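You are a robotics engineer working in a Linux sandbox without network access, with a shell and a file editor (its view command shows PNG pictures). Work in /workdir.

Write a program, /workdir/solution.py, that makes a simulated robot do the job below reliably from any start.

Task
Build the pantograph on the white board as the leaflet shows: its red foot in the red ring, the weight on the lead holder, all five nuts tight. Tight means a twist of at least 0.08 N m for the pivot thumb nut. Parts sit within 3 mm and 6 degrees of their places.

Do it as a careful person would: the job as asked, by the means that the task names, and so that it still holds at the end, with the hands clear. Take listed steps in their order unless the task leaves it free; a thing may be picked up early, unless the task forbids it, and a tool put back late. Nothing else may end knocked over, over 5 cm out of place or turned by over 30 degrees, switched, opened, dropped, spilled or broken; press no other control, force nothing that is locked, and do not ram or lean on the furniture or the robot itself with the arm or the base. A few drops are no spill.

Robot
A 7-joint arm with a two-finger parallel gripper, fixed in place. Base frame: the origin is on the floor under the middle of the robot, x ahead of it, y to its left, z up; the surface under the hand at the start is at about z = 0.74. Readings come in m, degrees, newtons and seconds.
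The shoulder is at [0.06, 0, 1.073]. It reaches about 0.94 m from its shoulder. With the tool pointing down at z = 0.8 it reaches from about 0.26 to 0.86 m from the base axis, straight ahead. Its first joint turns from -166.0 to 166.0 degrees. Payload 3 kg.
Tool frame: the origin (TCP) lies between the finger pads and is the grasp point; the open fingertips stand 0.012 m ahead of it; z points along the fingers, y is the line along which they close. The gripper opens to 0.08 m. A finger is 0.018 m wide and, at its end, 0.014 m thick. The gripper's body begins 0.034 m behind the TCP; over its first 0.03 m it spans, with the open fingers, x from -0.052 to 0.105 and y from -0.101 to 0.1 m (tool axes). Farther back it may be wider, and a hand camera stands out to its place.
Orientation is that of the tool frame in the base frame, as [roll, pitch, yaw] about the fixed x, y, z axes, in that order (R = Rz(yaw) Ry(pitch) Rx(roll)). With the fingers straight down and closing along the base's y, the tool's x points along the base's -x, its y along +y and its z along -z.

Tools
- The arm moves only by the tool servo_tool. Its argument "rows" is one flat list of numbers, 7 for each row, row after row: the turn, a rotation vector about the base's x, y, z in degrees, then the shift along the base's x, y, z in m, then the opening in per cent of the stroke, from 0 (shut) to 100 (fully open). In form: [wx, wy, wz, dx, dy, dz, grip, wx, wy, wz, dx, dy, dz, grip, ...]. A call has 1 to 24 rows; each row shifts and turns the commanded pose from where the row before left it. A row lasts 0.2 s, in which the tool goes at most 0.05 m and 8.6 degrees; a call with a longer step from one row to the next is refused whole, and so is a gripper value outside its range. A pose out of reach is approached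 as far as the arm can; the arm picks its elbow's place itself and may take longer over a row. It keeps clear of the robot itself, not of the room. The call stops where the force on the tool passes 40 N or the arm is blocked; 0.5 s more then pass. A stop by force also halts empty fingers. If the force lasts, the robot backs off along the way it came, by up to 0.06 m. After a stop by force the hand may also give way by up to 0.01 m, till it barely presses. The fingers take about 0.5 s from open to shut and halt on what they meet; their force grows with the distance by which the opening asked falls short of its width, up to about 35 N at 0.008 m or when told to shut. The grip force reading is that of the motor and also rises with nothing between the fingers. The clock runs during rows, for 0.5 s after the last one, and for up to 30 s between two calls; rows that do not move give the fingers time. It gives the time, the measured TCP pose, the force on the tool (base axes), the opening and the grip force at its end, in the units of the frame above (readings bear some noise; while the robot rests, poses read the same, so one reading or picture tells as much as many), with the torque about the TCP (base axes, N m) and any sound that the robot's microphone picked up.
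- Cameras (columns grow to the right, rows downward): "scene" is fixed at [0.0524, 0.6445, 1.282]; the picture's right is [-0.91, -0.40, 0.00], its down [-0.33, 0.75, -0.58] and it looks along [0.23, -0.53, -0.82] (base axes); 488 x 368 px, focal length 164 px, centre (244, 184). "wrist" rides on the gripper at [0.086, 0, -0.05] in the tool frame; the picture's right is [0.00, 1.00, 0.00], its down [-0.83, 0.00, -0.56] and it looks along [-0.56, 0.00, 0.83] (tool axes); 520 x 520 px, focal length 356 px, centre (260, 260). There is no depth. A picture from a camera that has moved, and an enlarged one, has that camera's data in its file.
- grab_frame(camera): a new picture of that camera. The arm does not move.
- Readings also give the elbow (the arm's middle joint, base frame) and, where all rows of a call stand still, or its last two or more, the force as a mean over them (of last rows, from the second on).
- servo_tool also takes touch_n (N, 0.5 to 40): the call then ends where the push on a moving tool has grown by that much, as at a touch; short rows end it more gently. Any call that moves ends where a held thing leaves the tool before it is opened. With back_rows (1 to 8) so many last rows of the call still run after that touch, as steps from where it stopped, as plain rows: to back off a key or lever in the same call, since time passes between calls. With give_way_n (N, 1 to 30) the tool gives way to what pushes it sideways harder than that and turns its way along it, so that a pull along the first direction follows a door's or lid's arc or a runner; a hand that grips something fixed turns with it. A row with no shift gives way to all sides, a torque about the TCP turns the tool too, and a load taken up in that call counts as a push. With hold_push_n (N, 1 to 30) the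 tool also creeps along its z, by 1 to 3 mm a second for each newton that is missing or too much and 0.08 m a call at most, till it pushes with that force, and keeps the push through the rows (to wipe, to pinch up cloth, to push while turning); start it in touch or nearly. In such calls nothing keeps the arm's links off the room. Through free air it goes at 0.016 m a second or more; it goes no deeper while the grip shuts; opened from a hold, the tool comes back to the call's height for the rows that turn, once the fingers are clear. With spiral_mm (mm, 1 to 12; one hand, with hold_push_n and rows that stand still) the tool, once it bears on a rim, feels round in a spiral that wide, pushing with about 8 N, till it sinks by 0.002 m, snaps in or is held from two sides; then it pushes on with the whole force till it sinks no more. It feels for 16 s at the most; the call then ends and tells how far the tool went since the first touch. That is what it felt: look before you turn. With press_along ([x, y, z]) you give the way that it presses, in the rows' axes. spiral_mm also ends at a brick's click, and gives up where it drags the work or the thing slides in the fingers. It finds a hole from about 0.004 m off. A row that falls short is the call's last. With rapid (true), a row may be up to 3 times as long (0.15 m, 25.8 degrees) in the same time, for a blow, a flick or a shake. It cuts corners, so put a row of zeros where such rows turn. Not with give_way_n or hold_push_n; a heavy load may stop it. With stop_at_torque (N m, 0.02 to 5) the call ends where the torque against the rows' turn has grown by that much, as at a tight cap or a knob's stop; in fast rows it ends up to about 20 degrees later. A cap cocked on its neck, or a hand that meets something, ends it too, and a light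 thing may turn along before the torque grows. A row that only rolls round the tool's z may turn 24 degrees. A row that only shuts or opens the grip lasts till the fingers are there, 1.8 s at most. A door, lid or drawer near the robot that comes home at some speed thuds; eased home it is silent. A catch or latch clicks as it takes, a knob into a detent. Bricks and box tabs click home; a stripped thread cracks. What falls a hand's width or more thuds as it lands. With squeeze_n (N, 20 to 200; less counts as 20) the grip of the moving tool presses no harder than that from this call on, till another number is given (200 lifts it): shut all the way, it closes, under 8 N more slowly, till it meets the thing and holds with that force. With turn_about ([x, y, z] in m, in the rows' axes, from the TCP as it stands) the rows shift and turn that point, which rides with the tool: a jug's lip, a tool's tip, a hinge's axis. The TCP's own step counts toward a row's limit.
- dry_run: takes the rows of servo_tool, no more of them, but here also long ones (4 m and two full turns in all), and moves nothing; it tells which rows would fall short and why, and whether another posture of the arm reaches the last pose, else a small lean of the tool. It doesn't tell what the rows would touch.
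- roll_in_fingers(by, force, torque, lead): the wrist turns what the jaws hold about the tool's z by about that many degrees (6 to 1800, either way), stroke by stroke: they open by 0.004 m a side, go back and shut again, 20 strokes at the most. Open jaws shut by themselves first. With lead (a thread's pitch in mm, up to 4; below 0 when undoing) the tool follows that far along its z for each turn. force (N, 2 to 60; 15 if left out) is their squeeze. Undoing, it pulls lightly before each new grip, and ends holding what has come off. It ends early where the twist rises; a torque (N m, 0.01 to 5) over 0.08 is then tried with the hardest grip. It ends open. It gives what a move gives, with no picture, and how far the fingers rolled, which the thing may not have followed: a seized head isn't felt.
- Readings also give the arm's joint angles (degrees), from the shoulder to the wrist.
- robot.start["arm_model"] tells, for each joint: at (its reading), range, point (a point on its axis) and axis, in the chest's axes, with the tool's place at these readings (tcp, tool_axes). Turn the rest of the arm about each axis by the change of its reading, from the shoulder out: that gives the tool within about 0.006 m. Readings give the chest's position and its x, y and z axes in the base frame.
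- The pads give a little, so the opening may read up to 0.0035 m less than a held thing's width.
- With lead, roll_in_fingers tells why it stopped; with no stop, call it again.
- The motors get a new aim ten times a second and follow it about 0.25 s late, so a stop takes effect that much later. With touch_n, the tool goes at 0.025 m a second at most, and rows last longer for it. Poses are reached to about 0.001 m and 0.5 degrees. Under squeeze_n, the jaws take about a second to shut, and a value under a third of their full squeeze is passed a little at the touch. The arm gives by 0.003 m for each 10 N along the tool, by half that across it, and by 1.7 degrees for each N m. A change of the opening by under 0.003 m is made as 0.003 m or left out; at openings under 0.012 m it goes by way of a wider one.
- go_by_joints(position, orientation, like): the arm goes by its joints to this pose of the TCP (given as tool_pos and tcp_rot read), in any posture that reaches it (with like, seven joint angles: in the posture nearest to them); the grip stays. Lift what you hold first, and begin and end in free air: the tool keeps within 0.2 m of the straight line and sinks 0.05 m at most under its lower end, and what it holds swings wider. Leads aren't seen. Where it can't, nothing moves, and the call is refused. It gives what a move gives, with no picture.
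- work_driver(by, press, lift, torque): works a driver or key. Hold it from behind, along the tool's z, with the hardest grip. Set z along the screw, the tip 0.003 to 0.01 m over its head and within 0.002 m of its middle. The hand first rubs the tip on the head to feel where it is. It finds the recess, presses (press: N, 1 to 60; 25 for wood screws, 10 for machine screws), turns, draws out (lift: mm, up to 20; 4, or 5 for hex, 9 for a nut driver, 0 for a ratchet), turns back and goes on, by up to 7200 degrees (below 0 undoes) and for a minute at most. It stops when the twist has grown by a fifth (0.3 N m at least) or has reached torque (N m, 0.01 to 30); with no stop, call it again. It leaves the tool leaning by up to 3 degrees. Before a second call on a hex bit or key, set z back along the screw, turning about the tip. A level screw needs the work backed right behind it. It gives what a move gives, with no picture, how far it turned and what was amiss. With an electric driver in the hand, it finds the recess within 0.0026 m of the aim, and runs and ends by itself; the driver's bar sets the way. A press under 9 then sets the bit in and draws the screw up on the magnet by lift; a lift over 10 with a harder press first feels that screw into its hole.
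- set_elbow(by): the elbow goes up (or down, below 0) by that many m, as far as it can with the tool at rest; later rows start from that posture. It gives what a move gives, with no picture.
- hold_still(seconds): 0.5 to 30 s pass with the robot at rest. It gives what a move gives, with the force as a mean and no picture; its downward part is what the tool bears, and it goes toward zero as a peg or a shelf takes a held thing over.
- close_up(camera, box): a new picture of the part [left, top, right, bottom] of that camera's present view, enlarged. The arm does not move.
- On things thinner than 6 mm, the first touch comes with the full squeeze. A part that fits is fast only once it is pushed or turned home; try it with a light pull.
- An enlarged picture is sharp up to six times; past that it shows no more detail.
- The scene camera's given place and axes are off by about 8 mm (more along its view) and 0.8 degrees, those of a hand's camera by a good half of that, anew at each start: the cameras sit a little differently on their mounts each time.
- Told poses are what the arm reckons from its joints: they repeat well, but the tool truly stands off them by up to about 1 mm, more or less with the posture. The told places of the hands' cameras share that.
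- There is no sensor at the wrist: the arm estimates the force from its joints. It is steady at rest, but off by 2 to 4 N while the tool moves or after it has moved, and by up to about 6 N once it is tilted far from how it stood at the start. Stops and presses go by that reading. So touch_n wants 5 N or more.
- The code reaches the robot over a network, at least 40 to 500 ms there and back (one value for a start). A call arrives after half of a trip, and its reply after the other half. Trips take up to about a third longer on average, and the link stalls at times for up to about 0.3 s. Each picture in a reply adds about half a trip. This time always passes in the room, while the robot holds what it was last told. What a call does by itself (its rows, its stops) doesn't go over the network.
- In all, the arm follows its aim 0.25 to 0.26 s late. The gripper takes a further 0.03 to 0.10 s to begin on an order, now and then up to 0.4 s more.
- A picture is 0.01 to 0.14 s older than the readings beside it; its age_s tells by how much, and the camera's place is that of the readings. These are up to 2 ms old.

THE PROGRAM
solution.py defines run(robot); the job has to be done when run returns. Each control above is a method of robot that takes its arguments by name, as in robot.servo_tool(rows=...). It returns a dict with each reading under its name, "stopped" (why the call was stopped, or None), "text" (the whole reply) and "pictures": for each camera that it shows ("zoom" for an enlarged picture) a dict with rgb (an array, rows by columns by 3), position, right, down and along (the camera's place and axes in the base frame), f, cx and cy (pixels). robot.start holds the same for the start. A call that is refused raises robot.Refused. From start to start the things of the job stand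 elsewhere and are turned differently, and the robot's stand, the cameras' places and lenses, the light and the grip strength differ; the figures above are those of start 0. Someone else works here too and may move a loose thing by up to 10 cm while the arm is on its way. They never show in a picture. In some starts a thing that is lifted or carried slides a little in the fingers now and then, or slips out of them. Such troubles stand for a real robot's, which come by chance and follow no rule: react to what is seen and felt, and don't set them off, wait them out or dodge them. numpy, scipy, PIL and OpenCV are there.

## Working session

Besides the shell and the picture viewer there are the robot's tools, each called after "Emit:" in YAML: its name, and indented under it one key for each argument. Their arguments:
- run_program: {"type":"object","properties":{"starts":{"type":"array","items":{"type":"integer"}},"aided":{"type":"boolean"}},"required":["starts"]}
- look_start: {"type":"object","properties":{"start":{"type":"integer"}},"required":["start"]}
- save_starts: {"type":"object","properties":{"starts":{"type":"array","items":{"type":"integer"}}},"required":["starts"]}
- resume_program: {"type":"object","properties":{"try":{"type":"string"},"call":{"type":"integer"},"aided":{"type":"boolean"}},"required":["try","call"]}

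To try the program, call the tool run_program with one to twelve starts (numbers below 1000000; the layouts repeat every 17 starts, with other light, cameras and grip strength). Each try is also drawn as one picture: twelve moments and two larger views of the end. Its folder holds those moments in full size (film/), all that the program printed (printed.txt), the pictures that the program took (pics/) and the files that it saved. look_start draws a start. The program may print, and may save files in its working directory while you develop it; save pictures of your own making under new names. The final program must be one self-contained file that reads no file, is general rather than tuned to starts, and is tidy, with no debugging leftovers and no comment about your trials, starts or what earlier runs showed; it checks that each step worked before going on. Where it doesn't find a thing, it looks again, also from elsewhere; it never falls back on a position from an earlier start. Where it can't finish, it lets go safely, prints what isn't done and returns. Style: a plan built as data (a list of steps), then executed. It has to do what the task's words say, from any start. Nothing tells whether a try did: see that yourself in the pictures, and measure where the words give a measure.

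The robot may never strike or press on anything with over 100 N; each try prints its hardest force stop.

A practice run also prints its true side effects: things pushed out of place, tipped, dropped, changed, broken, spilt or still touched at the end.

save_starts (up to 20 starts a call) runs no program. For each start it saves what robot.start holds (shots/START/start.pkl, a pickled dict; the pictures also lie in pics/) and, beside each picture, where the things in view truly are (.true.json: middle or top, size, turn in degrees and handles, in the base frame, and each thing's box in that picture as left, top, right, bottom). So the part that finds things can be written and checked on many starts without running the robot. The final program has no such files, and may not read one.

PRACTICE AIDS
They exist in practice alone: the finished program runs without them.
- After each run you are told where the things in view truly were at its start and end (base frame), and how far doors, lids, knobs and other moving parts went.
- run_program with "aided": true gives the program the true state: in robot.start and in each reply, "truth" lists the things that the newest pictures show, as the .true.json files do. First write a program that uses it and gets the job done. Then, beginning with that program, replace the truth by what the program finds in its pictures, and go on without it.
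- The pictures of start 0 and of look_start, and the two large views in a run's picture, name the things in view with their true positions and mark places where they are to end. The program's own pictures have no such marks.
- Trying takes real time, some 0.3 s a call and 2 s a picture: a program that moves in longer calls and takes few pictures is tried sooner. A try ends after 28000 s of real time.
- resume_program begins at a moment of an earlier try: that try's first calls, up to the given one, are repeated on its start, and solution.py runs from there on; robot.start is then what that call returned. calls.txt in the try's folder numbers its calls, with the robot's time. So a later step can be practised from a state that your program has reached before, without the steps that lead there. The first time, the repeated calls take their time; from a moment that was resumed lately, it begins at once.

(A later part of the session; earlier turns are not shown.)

```bash
cd /workdir; wc -l dev/src/*.py; cat dev/src/i_work.py
```

```text
   133 dev/src/a_head.py
   253 dev/src/b_arm.py
   221 dev/src/c_board.py
   181 dev/src/d_shapes.py
   215 dev/src/e_fit.py
   125 dev/src/f_spot.py
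   314 dev/src/g_bench.py
   233 dev/src/h_plan.py
   605 dev/src/i_work.py
   116 dev/src/j_run.py
  2396 total
# ---------------------------------------------------------------------------------------------
# Moving, looking at parts and taking them
# ---------------------------------------------------------------------------------------------

TRAY_ENDS = [(-320, 70), (-320, -90), (320, -90), (320, 70)]
FULL_SQUEEZE, LIGHT_SQUEEZE = 200, 25
WHOLE_KIT = [(-400, -130), (-400, 90), (-150, 50), (-150, -110), (150, -110), (150, 50), (400, 90), (400, -130)]


class Handler:
    """Handles one loose part at a time."""

    def __init__(self, robot):
        self.arm, self.bench = Arm(robot), Bench()
        self.held, self.hold, self.held_width, self.taken_from, self.taken_with = None, None, None, None, None
        self.pads_aside, self.barred = 0.0, []

    # -- Moving ---------------------------------------------------------------------------------

    def clearance(self, tool, obstacles):
        free = room(tool, hand_boxes(self.arm.opening), obstacles).min()
        return min(free, room(tool @ self.hold, self.held.shape.boxes(), obstacles).min()) if self.held else free

    def check_hold(self, stopped=None):
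        """Raises if the fingers have lost their part, which is then looked for under them."""
        if self.held and (abs(self.arm.width - self.held_width) > 4.5 or "left" in (stopped or "")):
            part, self.held = self.held, None
            part.place = self.arm.tool @ self.hold
            part.place = raised(part.place, floor_at(part.middle) + part.shape.top / 2 - part.middle[2])
            part.score = JUST_HANDLED
            raise Trouble(f"the {part.shape.name} is not in the fingers")

    def go(self, *targets, **options):
        """A move that has to arrive, with whatever is held."""
        stopped = self.arm.move(*targets, **options)
        self.check_hold(stopped)
        shift, twist = gap(self.arm.tool, targets[-1])
        if stopped or np.linalg.norm(shift) > 5 or np.linalg.norm(twist) > 3:
            self.barred.append(targets[-1])
            raise Trouble(f"the hand did not get there: {stopped or 'out of reach'}")

    def rise(self, height, step=10.0):
        self.check_hold(self.arm.move(raised(self.arm.aim, height), step=step))

    def lower(self, tool, touch):
        """Goes down to the pose till it touches. Returns how far above the pose it ends."""
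        stopped = self.arm.move(tool, step=3.0, touch_n=touch)
        self.check_hold(stopped)
        return self.arm.tool[2, 3] - tool[2, 3] if stopped else 0.0

    def travel(self, goal):
        """Goes up, across and down, no higher than it takes to clear everything."""
        start, obstacles = self.arm.aim, self.bench.obstacles(self.held)
        for lift in (0, 10, 20, 35, 55, 80, 120, 180, 260):
            level = min(start[2, 3], goal[2, 3]) + lift
            first, last = (raised(tool, max(0.0, level - tool[2, 3])) for tool in (start, goal))
            straight = self.arm.between(first, last, 15.0, 4.0)
            bulges = np.sin(np.pi * np.arange(1, len(straight) + 1) / len(straight))
            for inward in (0, 60, 130, -60):
                way = [shifted(tool, -inward * bulge * towards(self.arm.outward(tool[:3, 3])))
                       for tool, bulge in zip(straight, bulges)]
                if all(self.arm.reaches(tool, 12) and self.clearance(tool, obstacles) > 10 for tool in [first] + way):
                    if first[2, 3] > start[2, 3] + 1:
                        self.go(first, step=25.0)
                    self.go(*way[::-2][::-1])
                    if last[2, 3] > goal[2, 3] + 1:
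                        self.go(goal, step=15.0)
                    return
        raise Trouble("there is no free way for the hand")

    def look(self, point, distance, leans, avoid=(), border=None, part=None):
        """A picture of the point from the first viewpoint that has room and shows the part, if there is one.

        The hand is turned well away from the headings to avoid.
        """
        arm, obstacles = self.arm, self.bench.obstacles()
        blockers = self.bench.in_front_of(part) if part else []
        if arm.swivel > 80:
            self.travel(pose((0, -60, 300), hand_rotation(arm.outward((0, -60)))))
            arm.untwist()

        def hindrance(tool):
            view = arm.foresee(tool)
            view.blockers = blockers
            hidden = view.behind_blockers(apply(part.place, part.shape.core())).mean() if part else 0
            return round(3 * hidden) + 3 * any(np.linalg.norm(gap(tool, other)[0]) < 40 for other in self.barred)

        headings = [arm.outward(point) + swing for swing in (0, 45, -45, 90, -85, 135, 180)]
        headings = [h for h in headings if all(abs(wrap(h - other)) > 50 for other in avoid)]
        headings.sort(key=lambda h: abs(arm.wrist_turn(pose(point, hand_rotation(h))) - arm.wrist_turn(arm.aim)))
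        for tool in sorted((arm.looking(point, distance + farther, heading, lean)
                            for farther in (0, 40, 90) for lean in leans for heading in headings), key=hindrance):
            if arm.reaches(tool) and self.clearance(tool, obstacles) > 15:
                self.travel(tool)
                arm.lift_elbow()
                view = arm.photo() if border is None else arm.photo(point, border)
                view.blockers = blockers
                return view
        raise Trouble("there is no viewpoint within reach")

    def look_down_on(self, part):
        self.arm.grip(80.0)
        return self.look(part.middle, 170 + 0.5 * part.shape.size, (30, 20, 10, 0, -10), part=part)

    def look_aside(self, part, first):
        """A close view of the part that goes with the first: across a bar, or from another side of a round part."""
        yaw, size = bearing(part.place[:3, 0]), part.shape.size
        avoid = [yaw, yaw + 180] if part.shape.slabs else [heading_of(first.tool)]
        views = [first, self.look(part.middle, 140 + 0.4 * size, (0, 12, -10, 24, -22), avoid, 0.5 * size + 25, part)]
        first.blockers = views[1].blockers
        return views

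    def standing_off(self, tool, offset, obstacles):
        """The pose shifted along its own axes, or as near to that as there is room and reach."""
        for share in (1.0, 0.5, 0.0):
            for lift in range(0, 61, 6):
                goal = raised(tool @ pose(np.multiply(offset, (share, share, 1))), lift)
                if self.arm.reaches(goal) and self.clearance(goal, obstacles) > 10:
                    return goal
        return raised(tool, 45)

    def home_in(self, tool):
        """Goes to the pose, and once more if the arm misses it by more than it usually does."""
        for _ in range(3):
            self.go(tool, step=12.0)
            shift, twist = gap(self.arm.tool, tool)
            if np.linalg.norm(shift[:2]) < 0.7 and abs(twist[2]) < 0.35:
                break

    def get_clear(self):
        """Rises clear of everything; empty fingers open first."""
        if not self.held and self.arm.width < 60:
            self.arm.grip(max(self.arm.width + 6, 20.0))
        if self.arm.tool[2, 3] < 100:
            self.rise(110 - self.arm.tool[2, 3])

    # -- Finding --------------------------------------------------------------------------------

    def survey(self, centres):
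        self.arm.grip(80.0)
        views = [self.look(np.array([*centre, TRAY_Z]), 330, (28, 18, 8, -4)) for centre in centres]
        if self.bench.tone is None:
            self.bench.tone = tray_tone(views)
        self.bench.take_stock(views)
        print("stock", [(p.shape.name, round(p.score, 1), *p.middle[:2].round().astype(int).tolist()) for p in self.bench.parts if not p.fitted], file=_log)  #DBG

    def find(self, shape):
        """A loose part of this shape, measured from close by. Looks ever farther round where none is at hand."""
        bench = self.bench
        last = max(bench.loose(shape), key=bench.merit, default=None)
        nearby = [last.middle[:2] + [0, y] for y in (-40, 40)] if last else TRAY_ENDS
        for centres, least in (((), 0.2), (nearby, 0.2), (WHOLE_KIT, 0.2), (TRAY_ENDS, -np.inf)):
            if centres:
                self.survey(centres)
            for _ in range(len(bench.loose(shape)) + 1):
                part = max(bench.loose(shape), key=bench.merit, default=None)
                part = part and bench.merit(part) > least and self.inspect(part)
                if part:
                    return part
        raise Trouble(f"no {shape.name} was found")

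    def inspect(self, expected):
        """Looks at a part from two sides. Returns it as it lies now, or None."""
        shape, bench = expected.shape, self.bench
        above = self.look_down_on(expected)
        above.blockers = [(part.shape, part.place) for part in bench.parts if part.fitted]
        bench.parts.remove(expected)
        bench.take_stock([above], [s for s in STOCK if s is shape or not s.slabs])
        near = [p for p in bench.loose(shape) if np.linalg.norm((p.middle - expected.middle)[:2]) < 130]
        part = max(near, key=lambda p: min(bench.merit(p), 1.2) - p.distance(expected) / 100, default=expected)
        views = self.look_aside(part, above)
        if shape.slabs:
            part.place, fit = fit_bar(views, shape, part.middle, bearing(part.place[:3, 0]), bench.tone)
        else:
            part.place, fit = fit_round(views, shape, part.place, bench.tone)
        report("inspect", part, fit, views)  #DBG
        if bench.is_double(part):
            fit = 0.0
        if fit < (0.5 if near and not shape.slabs else 0.58):
            bench.dismiss(part, 1.0 if fit < 0.35 else 0.4)
            return None
        bench.confirm(part)
        return part

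    # -- Taking and letting go ------------------------------------------------------------------

    def reach_for(self, part, grasp):
        """Looks at the part once more, and lowers the open fingers round it."""
        arm, shape = self.arm, part.shape
        hold = inverse(grasp.tool) @ part.place
        arm.grip(grasp.opening)
        self.travel(self.standing_off(grasp.tool, (-50, 0, -70), self.bench.obstacles()))
        arm.lift_elbow()
        view = arm.photo(apply(part.place, shape.hull(20.0)), 8)
        view.blockers = self.bench.in_front_of(part)
        place, fit = locate_near([view], shape, part.place, (4, 4, 0), [2, 2, 0.3, 0.2, 0.2, 1])
        report("before grasp", Part(shape, place), fit, [view], part.place)  #DBG
        if share_shown(view, shape, place) > 0.2:
            if fit < 0.45:
                raise Trouble(f"the {shape.name} is no longer where it was")
            part.place = place
        tool = above_floor(part.place @ inverse(hold) @ pose((0, -self.pads_aside, 0)), grasp.opening)
        self.travel(raised(tool, 40 if shape is HOLDER else 25))
        self.home_in(raised(tool, 14))
        if self.lower(tool, 8) > 1.5:
            raise Trouble(f"the fingers met something beside the {shape.name}")

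    def take(self, part, grasp):
        arm, shape = self.arm, part.shape
        self.reach_for(part, grasp)
        arm.grip(0.0, squeeze_n=FULL_SQUEEZE)
        self.held, self.held_width, self.hold = part, grasp.width, inverse(arm.tool) @ part.place
        self.taken_from, self.taken_with = part.place, arm.tool
        self.check_hold()
        if np.any(grasp.way_out):
            self.check_hold(arm.move(shifted(arm.aim, grasp.way_out + 0.5 * UP), step=3.0, touch_n=6))
            self.taken_from, self.taken_with = arm.tool @ self.hold, arm.tool
        self.rise(45 if shape is HOLDER else 18, 6.0)
        if grasp.width == shape.width:
            self.hold = centred(shape, self.hold)
            self.look_in_hand()
            if not shape.slabs:
                self.pads_aside = float(np.clip(apply(self.hold, shape.middle)[1], -2.5, 2.5))

    def look_in_hand(self):
        """Measures how the part sits in the fingers. Returns by how many degrees it has turned there."""
        shape, before = self.held.shape, self.hold
        view = self.arm.photo(apply(self.arm.tool @ before, shape.hull(20.0)), 10)
        place, fit = locate_in_hand(view, shape, before)
        report("in hand", Part(shape, place), fit, [view], view.tool @ before)  #DBG
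        if fit < 0.5:
            raise BadHold(f"the {shape.name} is not seen in the fingers")
        self.hold = squared(shape, inverse(view.tool) @ place)
        return angle_between(before[:3, 2], self.hold[:3, 2])

    def let_go(self):
        part, self.held = self.held, None
        part.place, part.score = self.arm.tool @ self.hold, JUST_HANDLED
        self.arm.grip(self.held_width + 8)
        self.rise(45)

    def put_down(self, tool):
        self.travel(raised(tool, 45 if self.held.shape is HOLDER else 18))
        self.lower(tool, 6)
        self.let_go()

    def put_back(self):
        """Puts down what is held: a small part in a free place, any other where it was taken."""
        if not self.held:
            return
        arm, part, obstacles = self.arm, self.held, self.bench.obstacles(self.held)
        if part.shape in DISCS:
            options = set_downs(arm, part.shape, free_places(arm, part, obstacles), self.hold)
        else:
            options = [(above_floor(raised(self.taken_from @ inverse(self.hold), 0.5), self.held_width + 8), 0.0)]
        tool = best_of(arm, options, self.held_width + 8, obstacles)[1]
        self.put_down(self.taken_with if tool is None else tool)

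    def put_down_here(self):
        if self.held:
            self.lower(raised(self.arm.aim, TABLE_Z - self.arm.aim[2, 3]), 6)
            self.let_go()

    def draw_out(self, part):
        """Presses the closed fingertips on a part that they cannot get round, and draws it into the open."""
        arm = self.arm
        grasp = None if part.shape.slabs else rake(arm, part, self.bench.obstacles(part))
        if grasp is None:
            self.bench.dismissed.append((part, 1.0))
            raise Trouble(f"the hand has no room to take the {part.shape.name}")
        print("RAKE", part.shape.name, grasp.tool[:3, 3].round(), np.round(grasp.way_out), file=_log)  #DBG
        self.reach_for(part, grasp)
        arm.follow([arm.aim] * 4 + arm.between(arm.aim, shifted(arm.aim, grasp.way_out), 4.0), hold_push_n=6)
        arm.settle(1.0)
        self.rise(45)
        part.place, part.score = shifted(part.place, grasp.way_out), JUST_HANDLED

    def restage(self, part):
        """Moves a part to a free place within easy reach, and turns it as near to upright as the hand can."""
        arm, obstacles = self.arm, self.bench.obstacles(part)
        endings = partial(set_downs, arm, part.shape, free_places(arm, part, obstacles))
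< truncated lines 294-336 >
..., self.bench.tone)
        report("find seated", part, fit, views)  #DBG
        if fit < 0.58 or not step.carries(part):
            return None
        self.bench.confirm(part)
        return part

    def fetch(self, step):
        """Returns a part for the step: held so that it can be fitted, or else found on its seat."""
        shape, goal = step.shape, raised(step.goal(), step.drop)
        seated = step in self.begun and self.find_seated(step)
        for _ in range(6):
            part = seated or self.find(shape)
            if shape is not NUT and step.carries(part):
                return part
            leans = LEANS if shape is not NUT else (0,) * (part.tilt < 5)
            grasp = choose_grasp(self.arm, self.bench, part, grasps(part, leans), partial(placings, shape, goal))
            if grasp:
                (self.reach_for if step.carries(part) else self.take)(part, grasp)
                return part
            if step.carries(part):
                break
            self.restage(part)
        raise Trouble(f"the {shape.name} cannot be taken as it lies")

    def seat_viewpoints(self, step, tool):
        """Two poses near this one from which the step's seats show past the fingers and the held part."""
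        standing_off = partial(self.standing_off, obstacles=self.bench.obstacles(self.held))

        def merit(there):
            view = self.arm.foresee(there)
            view.blockers = [(step.shape, there @ self.hold)]
            shares = [share_shown(view, step.seat, flat_pose(xy, 0)) for xy in step.sites]
            return min(shares) + np.mean(shares) - np.linalg.norm(gap(tool, there)[0]) / 300

        def beside(side):
            over = tool if step.shape.slabs else raised(tool, step.travel)
            return max((standing_off(over, (x, side * y, -45)) for x in (0, -30, 30) for y in (32, 46, 60)), key=merit)

        if step.shape.slabs:
            return [beside(1), beside(-1)]
        in_line = [standing_off(tool, (x, 0, z - step.travel)) for x, z in ((-50, -45), (0, -22))]
        return [there if merit(there) > 1.2 else beside(side) for there, side in zip(in_line, (1, -1))]

    def measure_seats(self, step, tool):
        """Where the step's seats truly are, seen from near the pose that the part goes on from."""
        views, found = [], []
        for viewpoint in self.seat_viewpoints(step, tool):
            self.travel(viewpoint)
            if not views:
                self.arm.lift_elbow()
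            views.append(self.arm.photo([[*xy, step.seat.middle[2]] for xy in step.sites], 22))
            views[-1].blockers = [(step.shape, views[-1].tool @ self.hold)]
        for xy in step.sites:
            place, fit = locate_near(views, step.seat, flat_pose(xy, 0), (10, 10, 0), [6, 6, 0.4, 0.3, 0.3, 0.1])
            report("seat", Part(step.seat, place), fit, views, flat_pose(xy, 0))  #DBG
            found.append(apply(place, step.seat.middle)[:2])
            if fit < 0.4:
                raise Disturbed(f"the {step.seat.name} is not seen in its place")
        if misfit(found) > 3:
            raise Disturbed("the studs do not stand as far apart as the holes")
        return found

    def goal_for(self, step, seats):
        """The part's pose on these seats. The short pale bar is aimed so that the long dark one will span both studs."""
        if step.shape is not SHORT_PALE:
            return step.goal(seats)
        apex = next(apply(p.place, (2 * PITCH, 0, 0))[:2] for p in self.placed.values() if p.shape is LONG_PALE)
        spread = np.degrees(np.arccos(min(1.0, np.linalg.norm(apex - seats[0]) / 2 / PITCH)))
        return flat_pose(seats[0], step.height, bearing(apex - seats[0]) - spread)

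    def put_on(self, step):
        """Lowers the held part onto its seats. Returns the pose that it is to end in."""
        shape, obstacles = step.shape, self.bench.obstacles(self.held)
        nominal = raised(step.goal(), step.enough / 2)
        options = placings(shape, nominal, self.hold)
        if shape is NUT:
            options = [(tool, abs(self.arm.wrist_turn(tool) - 130) / 30) for tool, _ in options]
        tool = best_of(self.arm, options, shape.width + 8, obstacles)[1]
        if tool is None:
            raise BadHold(f"the hand has no room to fit the {shape.name}")
        turned = inverse(nominal) @ tool @ self.hold
        self.begun.add(step)
        seats = self.measure_seats(step, tool)
        goal = self.goal_for(step, seats) @ turned
        for _ in range(3):
            self.travel(raised(goal @ inverse(self.hold), step.travel + 12))
            if self.look_in_hand() < 3:
                break
        tool = shifted(goal @ inverse(self.hold), 1.2 * (self.misses > 1) * towards(137.5 * self.misses))
        if (angle_between(tool[:3, 2], -UP) > shape.most_lean + 0.5
                or room(raised(tool, step.enough / 2), hand_boxes(shape.width), obstacles).min() <= 0):
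            raise BadHold(f"the {shape.name} has slid in the fingers")
        self.home_in(raised(tool, step.travel + 3))
        report_hover(self, goal)  #DBG
        short = step.drop + self.lower(raised(tool, step.drop), 6)
        print("lowered", round(short, 2), file=_log)  #DBG
        if short > step.enough or (shape.slabs and self.look_in_hand() > 1.5):
            self.misses += 1
            self.rise(step.travel + 12, 5.0)
            self.look_in_hand()
            raise (Disturbed if misfit(seats) > 1.2 else Trouble)(f"the {shape.name} did not go onto the {step.seat.name}")
        return goal

    def measure_seated(self, part, goal):
        """How far off its goal's height the part's first end or its middle is; endless if it is not seen there."""
        shape = part.shape
        views = [self.arm.photo(apply(goal, shape.hull(20.0)), 10)]
        if shape.slabs or shape is HOLDER:
            self.arm.grip(80.0)
            avoid = [heading_of(views[0].tool)] * (shape is HOLDER)
            views.append(self.look(part.middle, 130 + np.ptp(shape.hull()[:, 0]) / 2.5, (30, 20, 10, 0)[len(avoid) * 3:],
                                   avoid, 0.5 * np.ptp(shape.hull(), axis=0).max() + 15))
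        for view in views:
            view.blockers = self.bench.in_front_of(part)
        if shape.slabs:
            place, fit = locate_near(views, shape, goal, (3, 3, 3), [2, 2, 3, 0.5, 2, 1], (-1, 0, 1))
        else:
            place, fit = locate_near(views, shape, raised(goal, 2.8), (2.5, 2.5, 3.3), [1.2, 1.2, 4, 0.5, 0.5, 1])
        report("seated", Part(shape, place), fit, views, goal)  #DBG
        if fit < 0.45:
            return np.inf
        part.place = place
        heights = strays(shape, place, goal)[:, 2]
        return max(abs(heights[0]), abs(heights.mean()))

    def start_thread(self):
        """Turns the held nut about its own axis while it bears lightly on the stud."""
        arm, part = self.arm, self.held
        start, nut = arm.aim, (arm.aim @ self.hold)[:3, 3]
        arm.follow([pose(nut - (0.6 + THREAD_PITCH * angle / 360) * UP, turn(-angle * UP)) @ pose(-nut) @ start
                    for angle in np.arange(0, arm.wrist_turn(start) - STROKE_TO, 7.5)], squeeze_n=LIGHT_SQUEEZE)
        self.check_hold()
        part.place, part.score, self.held = arm.tool @ self.hold, JUST_HANDLED, None

    def sight_nut(self, nut, home):
        """The hand's heading and the nut's place, both as complex numbers, and how far the nut stands over its home."""
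        height = self.measure_seated(nut, flat_pose(nut.middle, home))
        if height == np.inf:
            raise Disturbed("the nut is not seen on its stud")
        return complex(*towards(heading_of(self.arm.tool))[:2]), complex(*nut.middle[:2]), height

    def straddle(self, nut, home):
        """Opens, winds the wrist back and centres the fingers on the nut. Returns how far it stands over its home.

        The nut is sighted before and after. What it seems to move by is the camera's error, which turns with the wrist.
        """
        arm = self.arm
        arm.grip(NUT.width + 11)
        first_heading, first_place, _ = self.sight_nut(nut, home)
        arm.wind(STROKE_FROM, NUT.width + 11, push=-0.8)
        heading, place, height = self.sight_nut(nut, home)
        self.nut_sightings.append((heading - first_heading, place - first_place))
        turns, shifts = np.array(self.nut_sightings[-10:]).T
        place -= heading * (turns.conj() @ shifts) / (turns.conj() @ turns + 0.5)
        print("bias", np.round((turns.conj() @ shifts) / (turns.conj() @ turns + 0.5), 2), np.round(shifts[-1] / (turns[-1] + 1e-6), 2), file=_log)  #DBG
        tips = home + max(height - 0.5, 0.0) + 4.5
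        self.home_in(pose([place.real, place.imag, tips + FINGERTIP], hand_rotation(heading_of(arm.aim))))
        return height

    def turn_nut(self, to, step, torque, push=0.0):
        """Grips the nut and rolls the wrist on to this turn. Returns whether the nut resisted on the way."""
        arm = self.arm
        stopped = arm.wind(to, 0.0, push, step, squeeze_n=LIGHT_SQUEEZE, stop_at_torque=torque)
        if abs(arm.width - NUT.width) > 4.5 or "torque" not in (stopped or "torque"):
            arm.grip(arm.width + 4)
            self.rise(30)
            raise Disturbed("the fingers lost the nut")
        return bool(stopped)

    def feels_tight(self):
        """Turns the nut on slowly, and tells whether it bore the twist twice in a row.

        The twist is what opening the fingers takes off the wrist. They roll only a little way past the stop,
        as pads that slide over the nut's corners turn it back.
        """
        arm, twists = self.arm, [0.0]
        for _ in range(4):
            if not self.turn_nut(arm.wrist_turn(arm.aim) - 60, 3.0, TIGHT + 0.01):
                break
            arm.wind(arm.wrist_turn(arm.aim) - 4, 0.0, step=2.0)
            loaded = arm.reply["ft_torque"][2]
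            arm.grip(NUT.width + 11)
            twists.append(loaded - arm.reply["ft_torque"][2])
            print("twist", round(twists[-1], 2), "h", round(heading_of(arm.tool), 1), file=_log)  #DBG
            if min(twists[-2:]) > TIGHT:
                return True
            arm.wind(arm.wrist_turn(arm.aim) + 14, NUT.width + 11)
        return False

    def tighten(self, nut, home):
        """Runs the nut down its stud till it is felt to be tight. One that stays high up is taken off again."""
        arm, resisted = self.arm, False
        for stroke in range(24):
            height = self.straddle(nut, home)
            print("stroke", stroke, round(height, 2), file=_log)  #DBG
            firm = resisted and self.feels_tight()
            if firm and height < 2.4:
                report_tight(self, nut)  #DBG
                return self.rise(45)
            if firm or (stroke > 12 and height > 2.4):
                break
            resisted = self.turn_nut(STROKE_TO, 22.0, TIGHT + 0.04, 0.8) or height < 1.5
        for _ in range(3):
            arm.unscrew(THREAD_PITCH)
            if abs(arm.width - NUT.width) < 4.5:
                arm.opening = 0.0
                self.held, self.held_width = nut, NUT.width
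                self.hold = pose((0, 0, arm.tool[2, 3] - home - 4.5), hand_rotation(0))
                self.rise(18, 6.0)
                self.look_in_hand()
                break
        raise Disturbed("the nut did not run down its thread")

    def fit(self, step):
        part = self.held or self.fetch(step)
        goal = self.put_on(step) if self.held else step.goal([part.middle[:2]])
        if step.shape is NUT:
            if self.held:
                self.start_thread()
            self.tighten(part, step.height)
        elif self.held:
            self.let_go()
            if self.measure_seated(part, goal) > 2.8:
                raise Trouble(f"the {part.shape.name} is not seated")
        part.fitted, self.placed[step], self.misses = True, part, 0

    # -- Checking -------------------------------------------------------------------------------

    def look_over(self):
        """Measures the fitted parts against the printed outline. Raises if one has left its place."""
        arm = self.arm
        arm.grip(80.0)
        whole = self.look(np.array([0.0, 0.0, 10.0]), 310, (30, 20, 10, 0), [0, 180])
        whole.blockers = [(part.shape, part.place) for part in self.placed.values()]
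        before = arm.kit
        if not follow_board(arm, whole):
            raise Trouble("the board's outline is not seen")
        print("registered", (inverse(before) @ arm.kit)[:3, 3].round(2), file=_log)  #DBG
        for step, part in list(self.placed.items()):
            shape = part.shape
            pinned = any(other.height > step.height and part.covers(xy, 6) for other in self.placed for xy in other.sites)
            if shape is WASHER and pinned:
                continue
            view = whole if shape.slabs else arm.photo(part.outside, 12)
            view.blockers = [(p.shape, p.place) for p in self.placed.values() if p is not part]
            expected = raised(part.place, step.height - part.place[2, 3])
            place, fit = locate_near([view], shape, expected, (7, 7, 0), [4, 4, 0.3, 0.2, 0.2, 3],
                                     np.arange(-3, 3.1, 0.5) if shape.slabs else (0,))
            report("review", Part(shape, place), fit, [view], step.goal())  #DBG
            if fit > 0.4:
                part.place = place
            elif shape is not NUT:
                if not pinned:
                    part.fitted, part.score = False, JUST_HANDLED
                    del self.placed[step]
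                raise Trouble(f"the {shape.name} is not seen in its place")

    def square_up(self, part, goal):
        """Closes the fingers on a fitted bar where it ought to lie, which swings it there."""
        grasp = choose_grasp(self.arm, self.bench, part, squeezes(Part(part.shape, goal)))
        if grasp is None:
            raise Trouble(f"the hand has no room to set the {part.shape.name} straight")
        self.reach_for(part, grasp)
        for opening in [*np.linspace(grasp.opening, grasp.width + 0.5, 6)[1:], grasp.opening]:
            self.arm.grip(opening)
        self.rise(45)

    def review(self):
        """Sees that all is in place, and swings the bars onto their outline where the play lets them lie beside it."""
        for slack in np.linspace(SLACK, MOST_SLACK, 8):
            self.look_over()
            aside = {step: max(strays(step.shape, part.place, step.goal())[:, 1], key=abs)
                     for step, part in self.placed.items() if step.shape.slabs}
            print("aside", np.round(list(aside.values()), 2), file=_log)  #DBG
            step = next((step for step in aside if abs(aside[step]) > slack), None)
            if step is None:
                return
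            self.square_up(self.placed[step], step.goal() @ pose((0, -SPRING_BACK * np.sign(aside[step]), 0)))
        raise Trouble("the bars do not come to lie on their outline")
```

```bash
cd /workdir; cat dev/src/j_run.py; cat dev/src/a_head.py
```

```text
# ---------------------------------------------------------------------------------------------
# The plan
# ---------------------------------------------------------------------------------------------

@dataclass(frozen=True, eq=False)
class Fit:
    """A step that puts one part in its place."""
    name: str
    shape: Shape
    seat: Shape           # what the part goes onto
    sites: tuple          # where its one or two seats stand
    height: float         # of its underside once it is home
    travel: float         # how far it slides down its seats
    enough: float         # how near to home the hand has to bring it
    drop: float = 0.3     # how far above home it is let go
    yaw: float = 0.0      # where a bar with one seat points

    def goal(self, seats=None):
        """The part's pose on seats that stand at these places."""
        seats = self.sites if seats is None else seats
        if len(seats) == 1:
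            return flat_pose(seats[0], self.height, self.yaw)
        along = unit(seats[1] - seats[0])
        return flat_pose((seats[0] + seats[1] - PITCH * along) / 2, self.height, bearing(along))

    def carries(self, part):
        """Whether the part is on this step's seats; a nut may be anywhere on its thread."""
        off = np.abs(strays(self.shape, part.place, self.goal()))
        aside = [2, 4] if self.shape.slabs and len(self.sites) == 1 else 8 if self.shape is NUT else 5
        return ((np.linalg.norm(off[:, :2], axis=1) < aside).all()
                and off[:, 2].max() < (self.enough if self.shape is NUT else 2.8))

    def is_done(self, builder):
        return self in builder.placed

    def carry_out(self, builder):
        builder.fit(self)


@dataclass(eq=False)
class Check:
    """A step that looks the work over and sets the bars straight."""
    name: str
    passed: bool = False

    def is_done(self, builder):
        return self.passed

    def carry_out(self, builder):
        builder.review()
        self.passed = True


def make_plan():
    studs = {"left": LEFT, "top": APEX, "right": RIGHT, "red": RING}
    slant = bearing(APEX - POST)
    return [
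        Fit("long pale bar on the post", LONG_PALE, POST_SEAT, (POST,), 8, 12, 8, yaw=slant),
        Fit("short pale bar with its red foot in the ring", SHORT_PALE, RING_SEAT, (RING,), 8, 4, 2.2, yaw=slant),
        *[Fit(f"washer on the {name} stud", WASHER, BARE_STUD, (xy,), 15, 16, 12, 5.0) for name, xy in studs.items()],
        Fit("long dark bar on the top and right studs", LONG_DARK, WASHER_STUD, (APEX, RIGHT), 19, 12, 8),
        Fit("short dark bar on the left and red studs", SHORT_DARK, WASHER_STUD, (LEFT, RING), 19, 12, 8),
        Fit("nut tight on the post", NUT, POST_TIP, (POST,), 15, 5, 6.5),
        *[Fit(f"nut tight on the {name} stud", NUT, STUD_TIP, (xy,), 26, 5, 6.5) for name, xy in studs.items()],
        Check("bars straight on their outline"),
        Fit("lead holder in the sleeve", HOLDER, SLEEVE, (LEAD,), 0, 37, 12, 1.0),
        Fit("weight on the lead holder", WEIGHT, HOLDER_TOP, (LEAD,), 58, 22, 14, 0.7),
        Check("everything in its place"),
    ]


ATTEMPTS = 10


def execute(builder, plan):
    """Takes the first step that is not done, till none is left. After a trouble it first puts things in order."""
    failures, trouble = Counter(), None
    while step := next((step for step in plan if not step.is_done(builder)), None):
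        if failures[step] == ATTEMPTS:
            raise Trouble(f"{ATTEMPTS} attempts failed")
        print("STEP", step.name, file=_log)  #DBG
        try:
            if trouble:
                builder.get_clear()
                stuck = isinstance(trouble, Disturbed) or failures[step] % 4 == 3
                if stuck or isinstance(trouble, BadHold):
                    builder.put_back()
                if stuck and builder.placed:
                    builder.review()
            step.carry_out(builder)
            trouble = None
        except (Trouble, ValueError, builder.arm.robot.Refused) as error:
            import traceback; isinstance(error, ValueError) and traceback.print_exc()  #DBG
            print(f"{step.name}: {error}")
            print("TROUBLE", error, file=_log)  #DBG
            trouble = error
            failures[step] += 1


def run(robot):
    builder, plan = Builder(robot), make_plan()
    spy(robot, builder)  #DBG
    try:
        measure_board(builder.arm)
        builder.survey(TRAY_ENDS)
        execute(builder, plan)
    except (Trouble, robot.Refused) as trouble:
        print("Giving up:", trouble)
    finally:
        for step in plan:
            if not step.is_done(builder):
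                print("Not done:", step.name)
                break  #DBG
        for action in (builder.put_back, builder.put_down_here, builder.get_clear):
            with suppress(Trouble, robot.Refused):
                action()
"""Builds the pantograph kit on its drawing board, in the order of the leaflet.

Lengths are in mm and angles in degrees. Poses are 4 x 4 matrices in the kit frame: its origin is the
middle of the white board's top, x runs from the post to the lead and y towards the leaflet.
"""
from collections import Counter
from contextlib import suppress
from dataclasses import dataclass
from functools import cached_property, lru_cache, partial

import cv2
import numpy as np
from scipy.optimize import least_squares
from scipy.spatial import cKDTree
from scipy.spatial.transform import Rotation

# ---------------------------------------------------------------------------------------------
# The kit
# ---------------------------------------------------------------------------------------------

TRAY_Z, TABLE_Z, WALL_X = -10.0, -19.0, -590.0
BOARD_HALF, TRAY_HALF = (195.0, 131.0), (430.0, 165.0)
TABLE_IN_BASE = 740.0
PITCH = 120.0
POST, RING, LEAD = np.array([-155.0, -75.0]), np.array([0.0, -75.0]), np.array([155.0, -75.0])
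APEX = RING + [0.0, np.sqrt((2 * PITCH) ** 2 - 155.0 ** 2)]
LEFT, RIGHT = (POST + APEX) / 2, (APEX + LEAD) / 2
OUTLINE_HALF = 14.0
UP = np.array([0.0, 0.0, 1.0])


class Trouble(Exception):
    """A step did not work out."""


class BadHold(Trouble):
    """The part in the fingers has to be put down and taken anew."""


class Disturbed(Trouble):
    """What was built before is no longer as it should be."""


# ---------------------------------------------------------------------------------------------
# Geometry
# ---------------------------------------------------------------------------------------------

def unit(v):
    v = np.asarray(v, float)
    return v / (np.linalg.norm(v, axis=-1, keepdims=True) + 1e-12)


def levelled(v):
    return unit(np.multiply(v, (1, 1, 0)))


def turn(vector):
    return Rotation.from_rotvec(np.asarray(vector, float), degrees=True).as_matrix()


def turn_of(matrix):
    return Rotation.from_matrix(matrix).as_rotvec(degrees=True)


def pose(position=(0, 0, 0), rotation=None):
    out = np.eye(4)
    out[:3, 3] = position
    if rotation is not None:
        out[:3, :3] = rotation
    return out


def flat_pose(xy, z, yaw=0.0):
    return pose([xy[0], xy[1], z], turn([0, 0, yaw]))


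def inverse(frame):
    return pose(-frame[:3, :3].T @ frame[:3, 3], frame[:3, :3].T)


def apply(frame, points):
    return np.asarray(points, float) @ frame[:3, :3].T + frame[:3, 3]


def shifted(frame, offset):
    return pose(frame[:3, 3] + offset, frame[:3, :3])


def raised(frame, height):
    return shifted(frame, height * UP)


def nudged(frame, change):
    """The frame shifted, and turned about its own origin."""
    return pose(frame[:3, 3] + change[:3, 3], change[:3, :3] @ frame[:3, :3])


def gap(start, end):
    return end[:3, 3] - start[:3, 3], turn_of(end[:3, :3] @ start[:3, :3].T)


def bearing(v):
    return float(np.degrees(np.arctan2(v[1], v[0])))


def towards(angle):
    return np.array([np.cos(np.radians(angle)), np.sin(np.radians(angle)), 0.0])


def wrap(angle, low=-180.0):
    return (angle - low) % 360.0 + low


def angle_between(a, b):
    return float(np.degrees(np.arccos(np.clip(unit(a) @ unit(b), -1, 1))))


def hand_rotation(heading, lean=0.0):
    """Fingers down, camera looking towards heading; a positive lean lifts the camera's side."""
    return turn([0, 0, heading]) @ turn([0, lean, 0]) @ np.diag([-1.0, 1.0, -1.0])


def heading_of(frame):
    return bearing(frame[:3, 1]) - 90.0


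def floor_at(points):
    """Height of the board, the tray or the table under these points."""
    x, y = np.abs(np.asarray(points)[..., 0]), np.abs(np.asarray(points)[..., 1])
    on_tray = np.where((x <= TRAY_HALF[0]) & (y <= TRAY_HALF[1]), TRAY_Z, TABLE_Z)
    return np.where((x <= BOARD_HALF[0]) & (y <= BOARD_HALF[1]), 0.0, on_tray)
```

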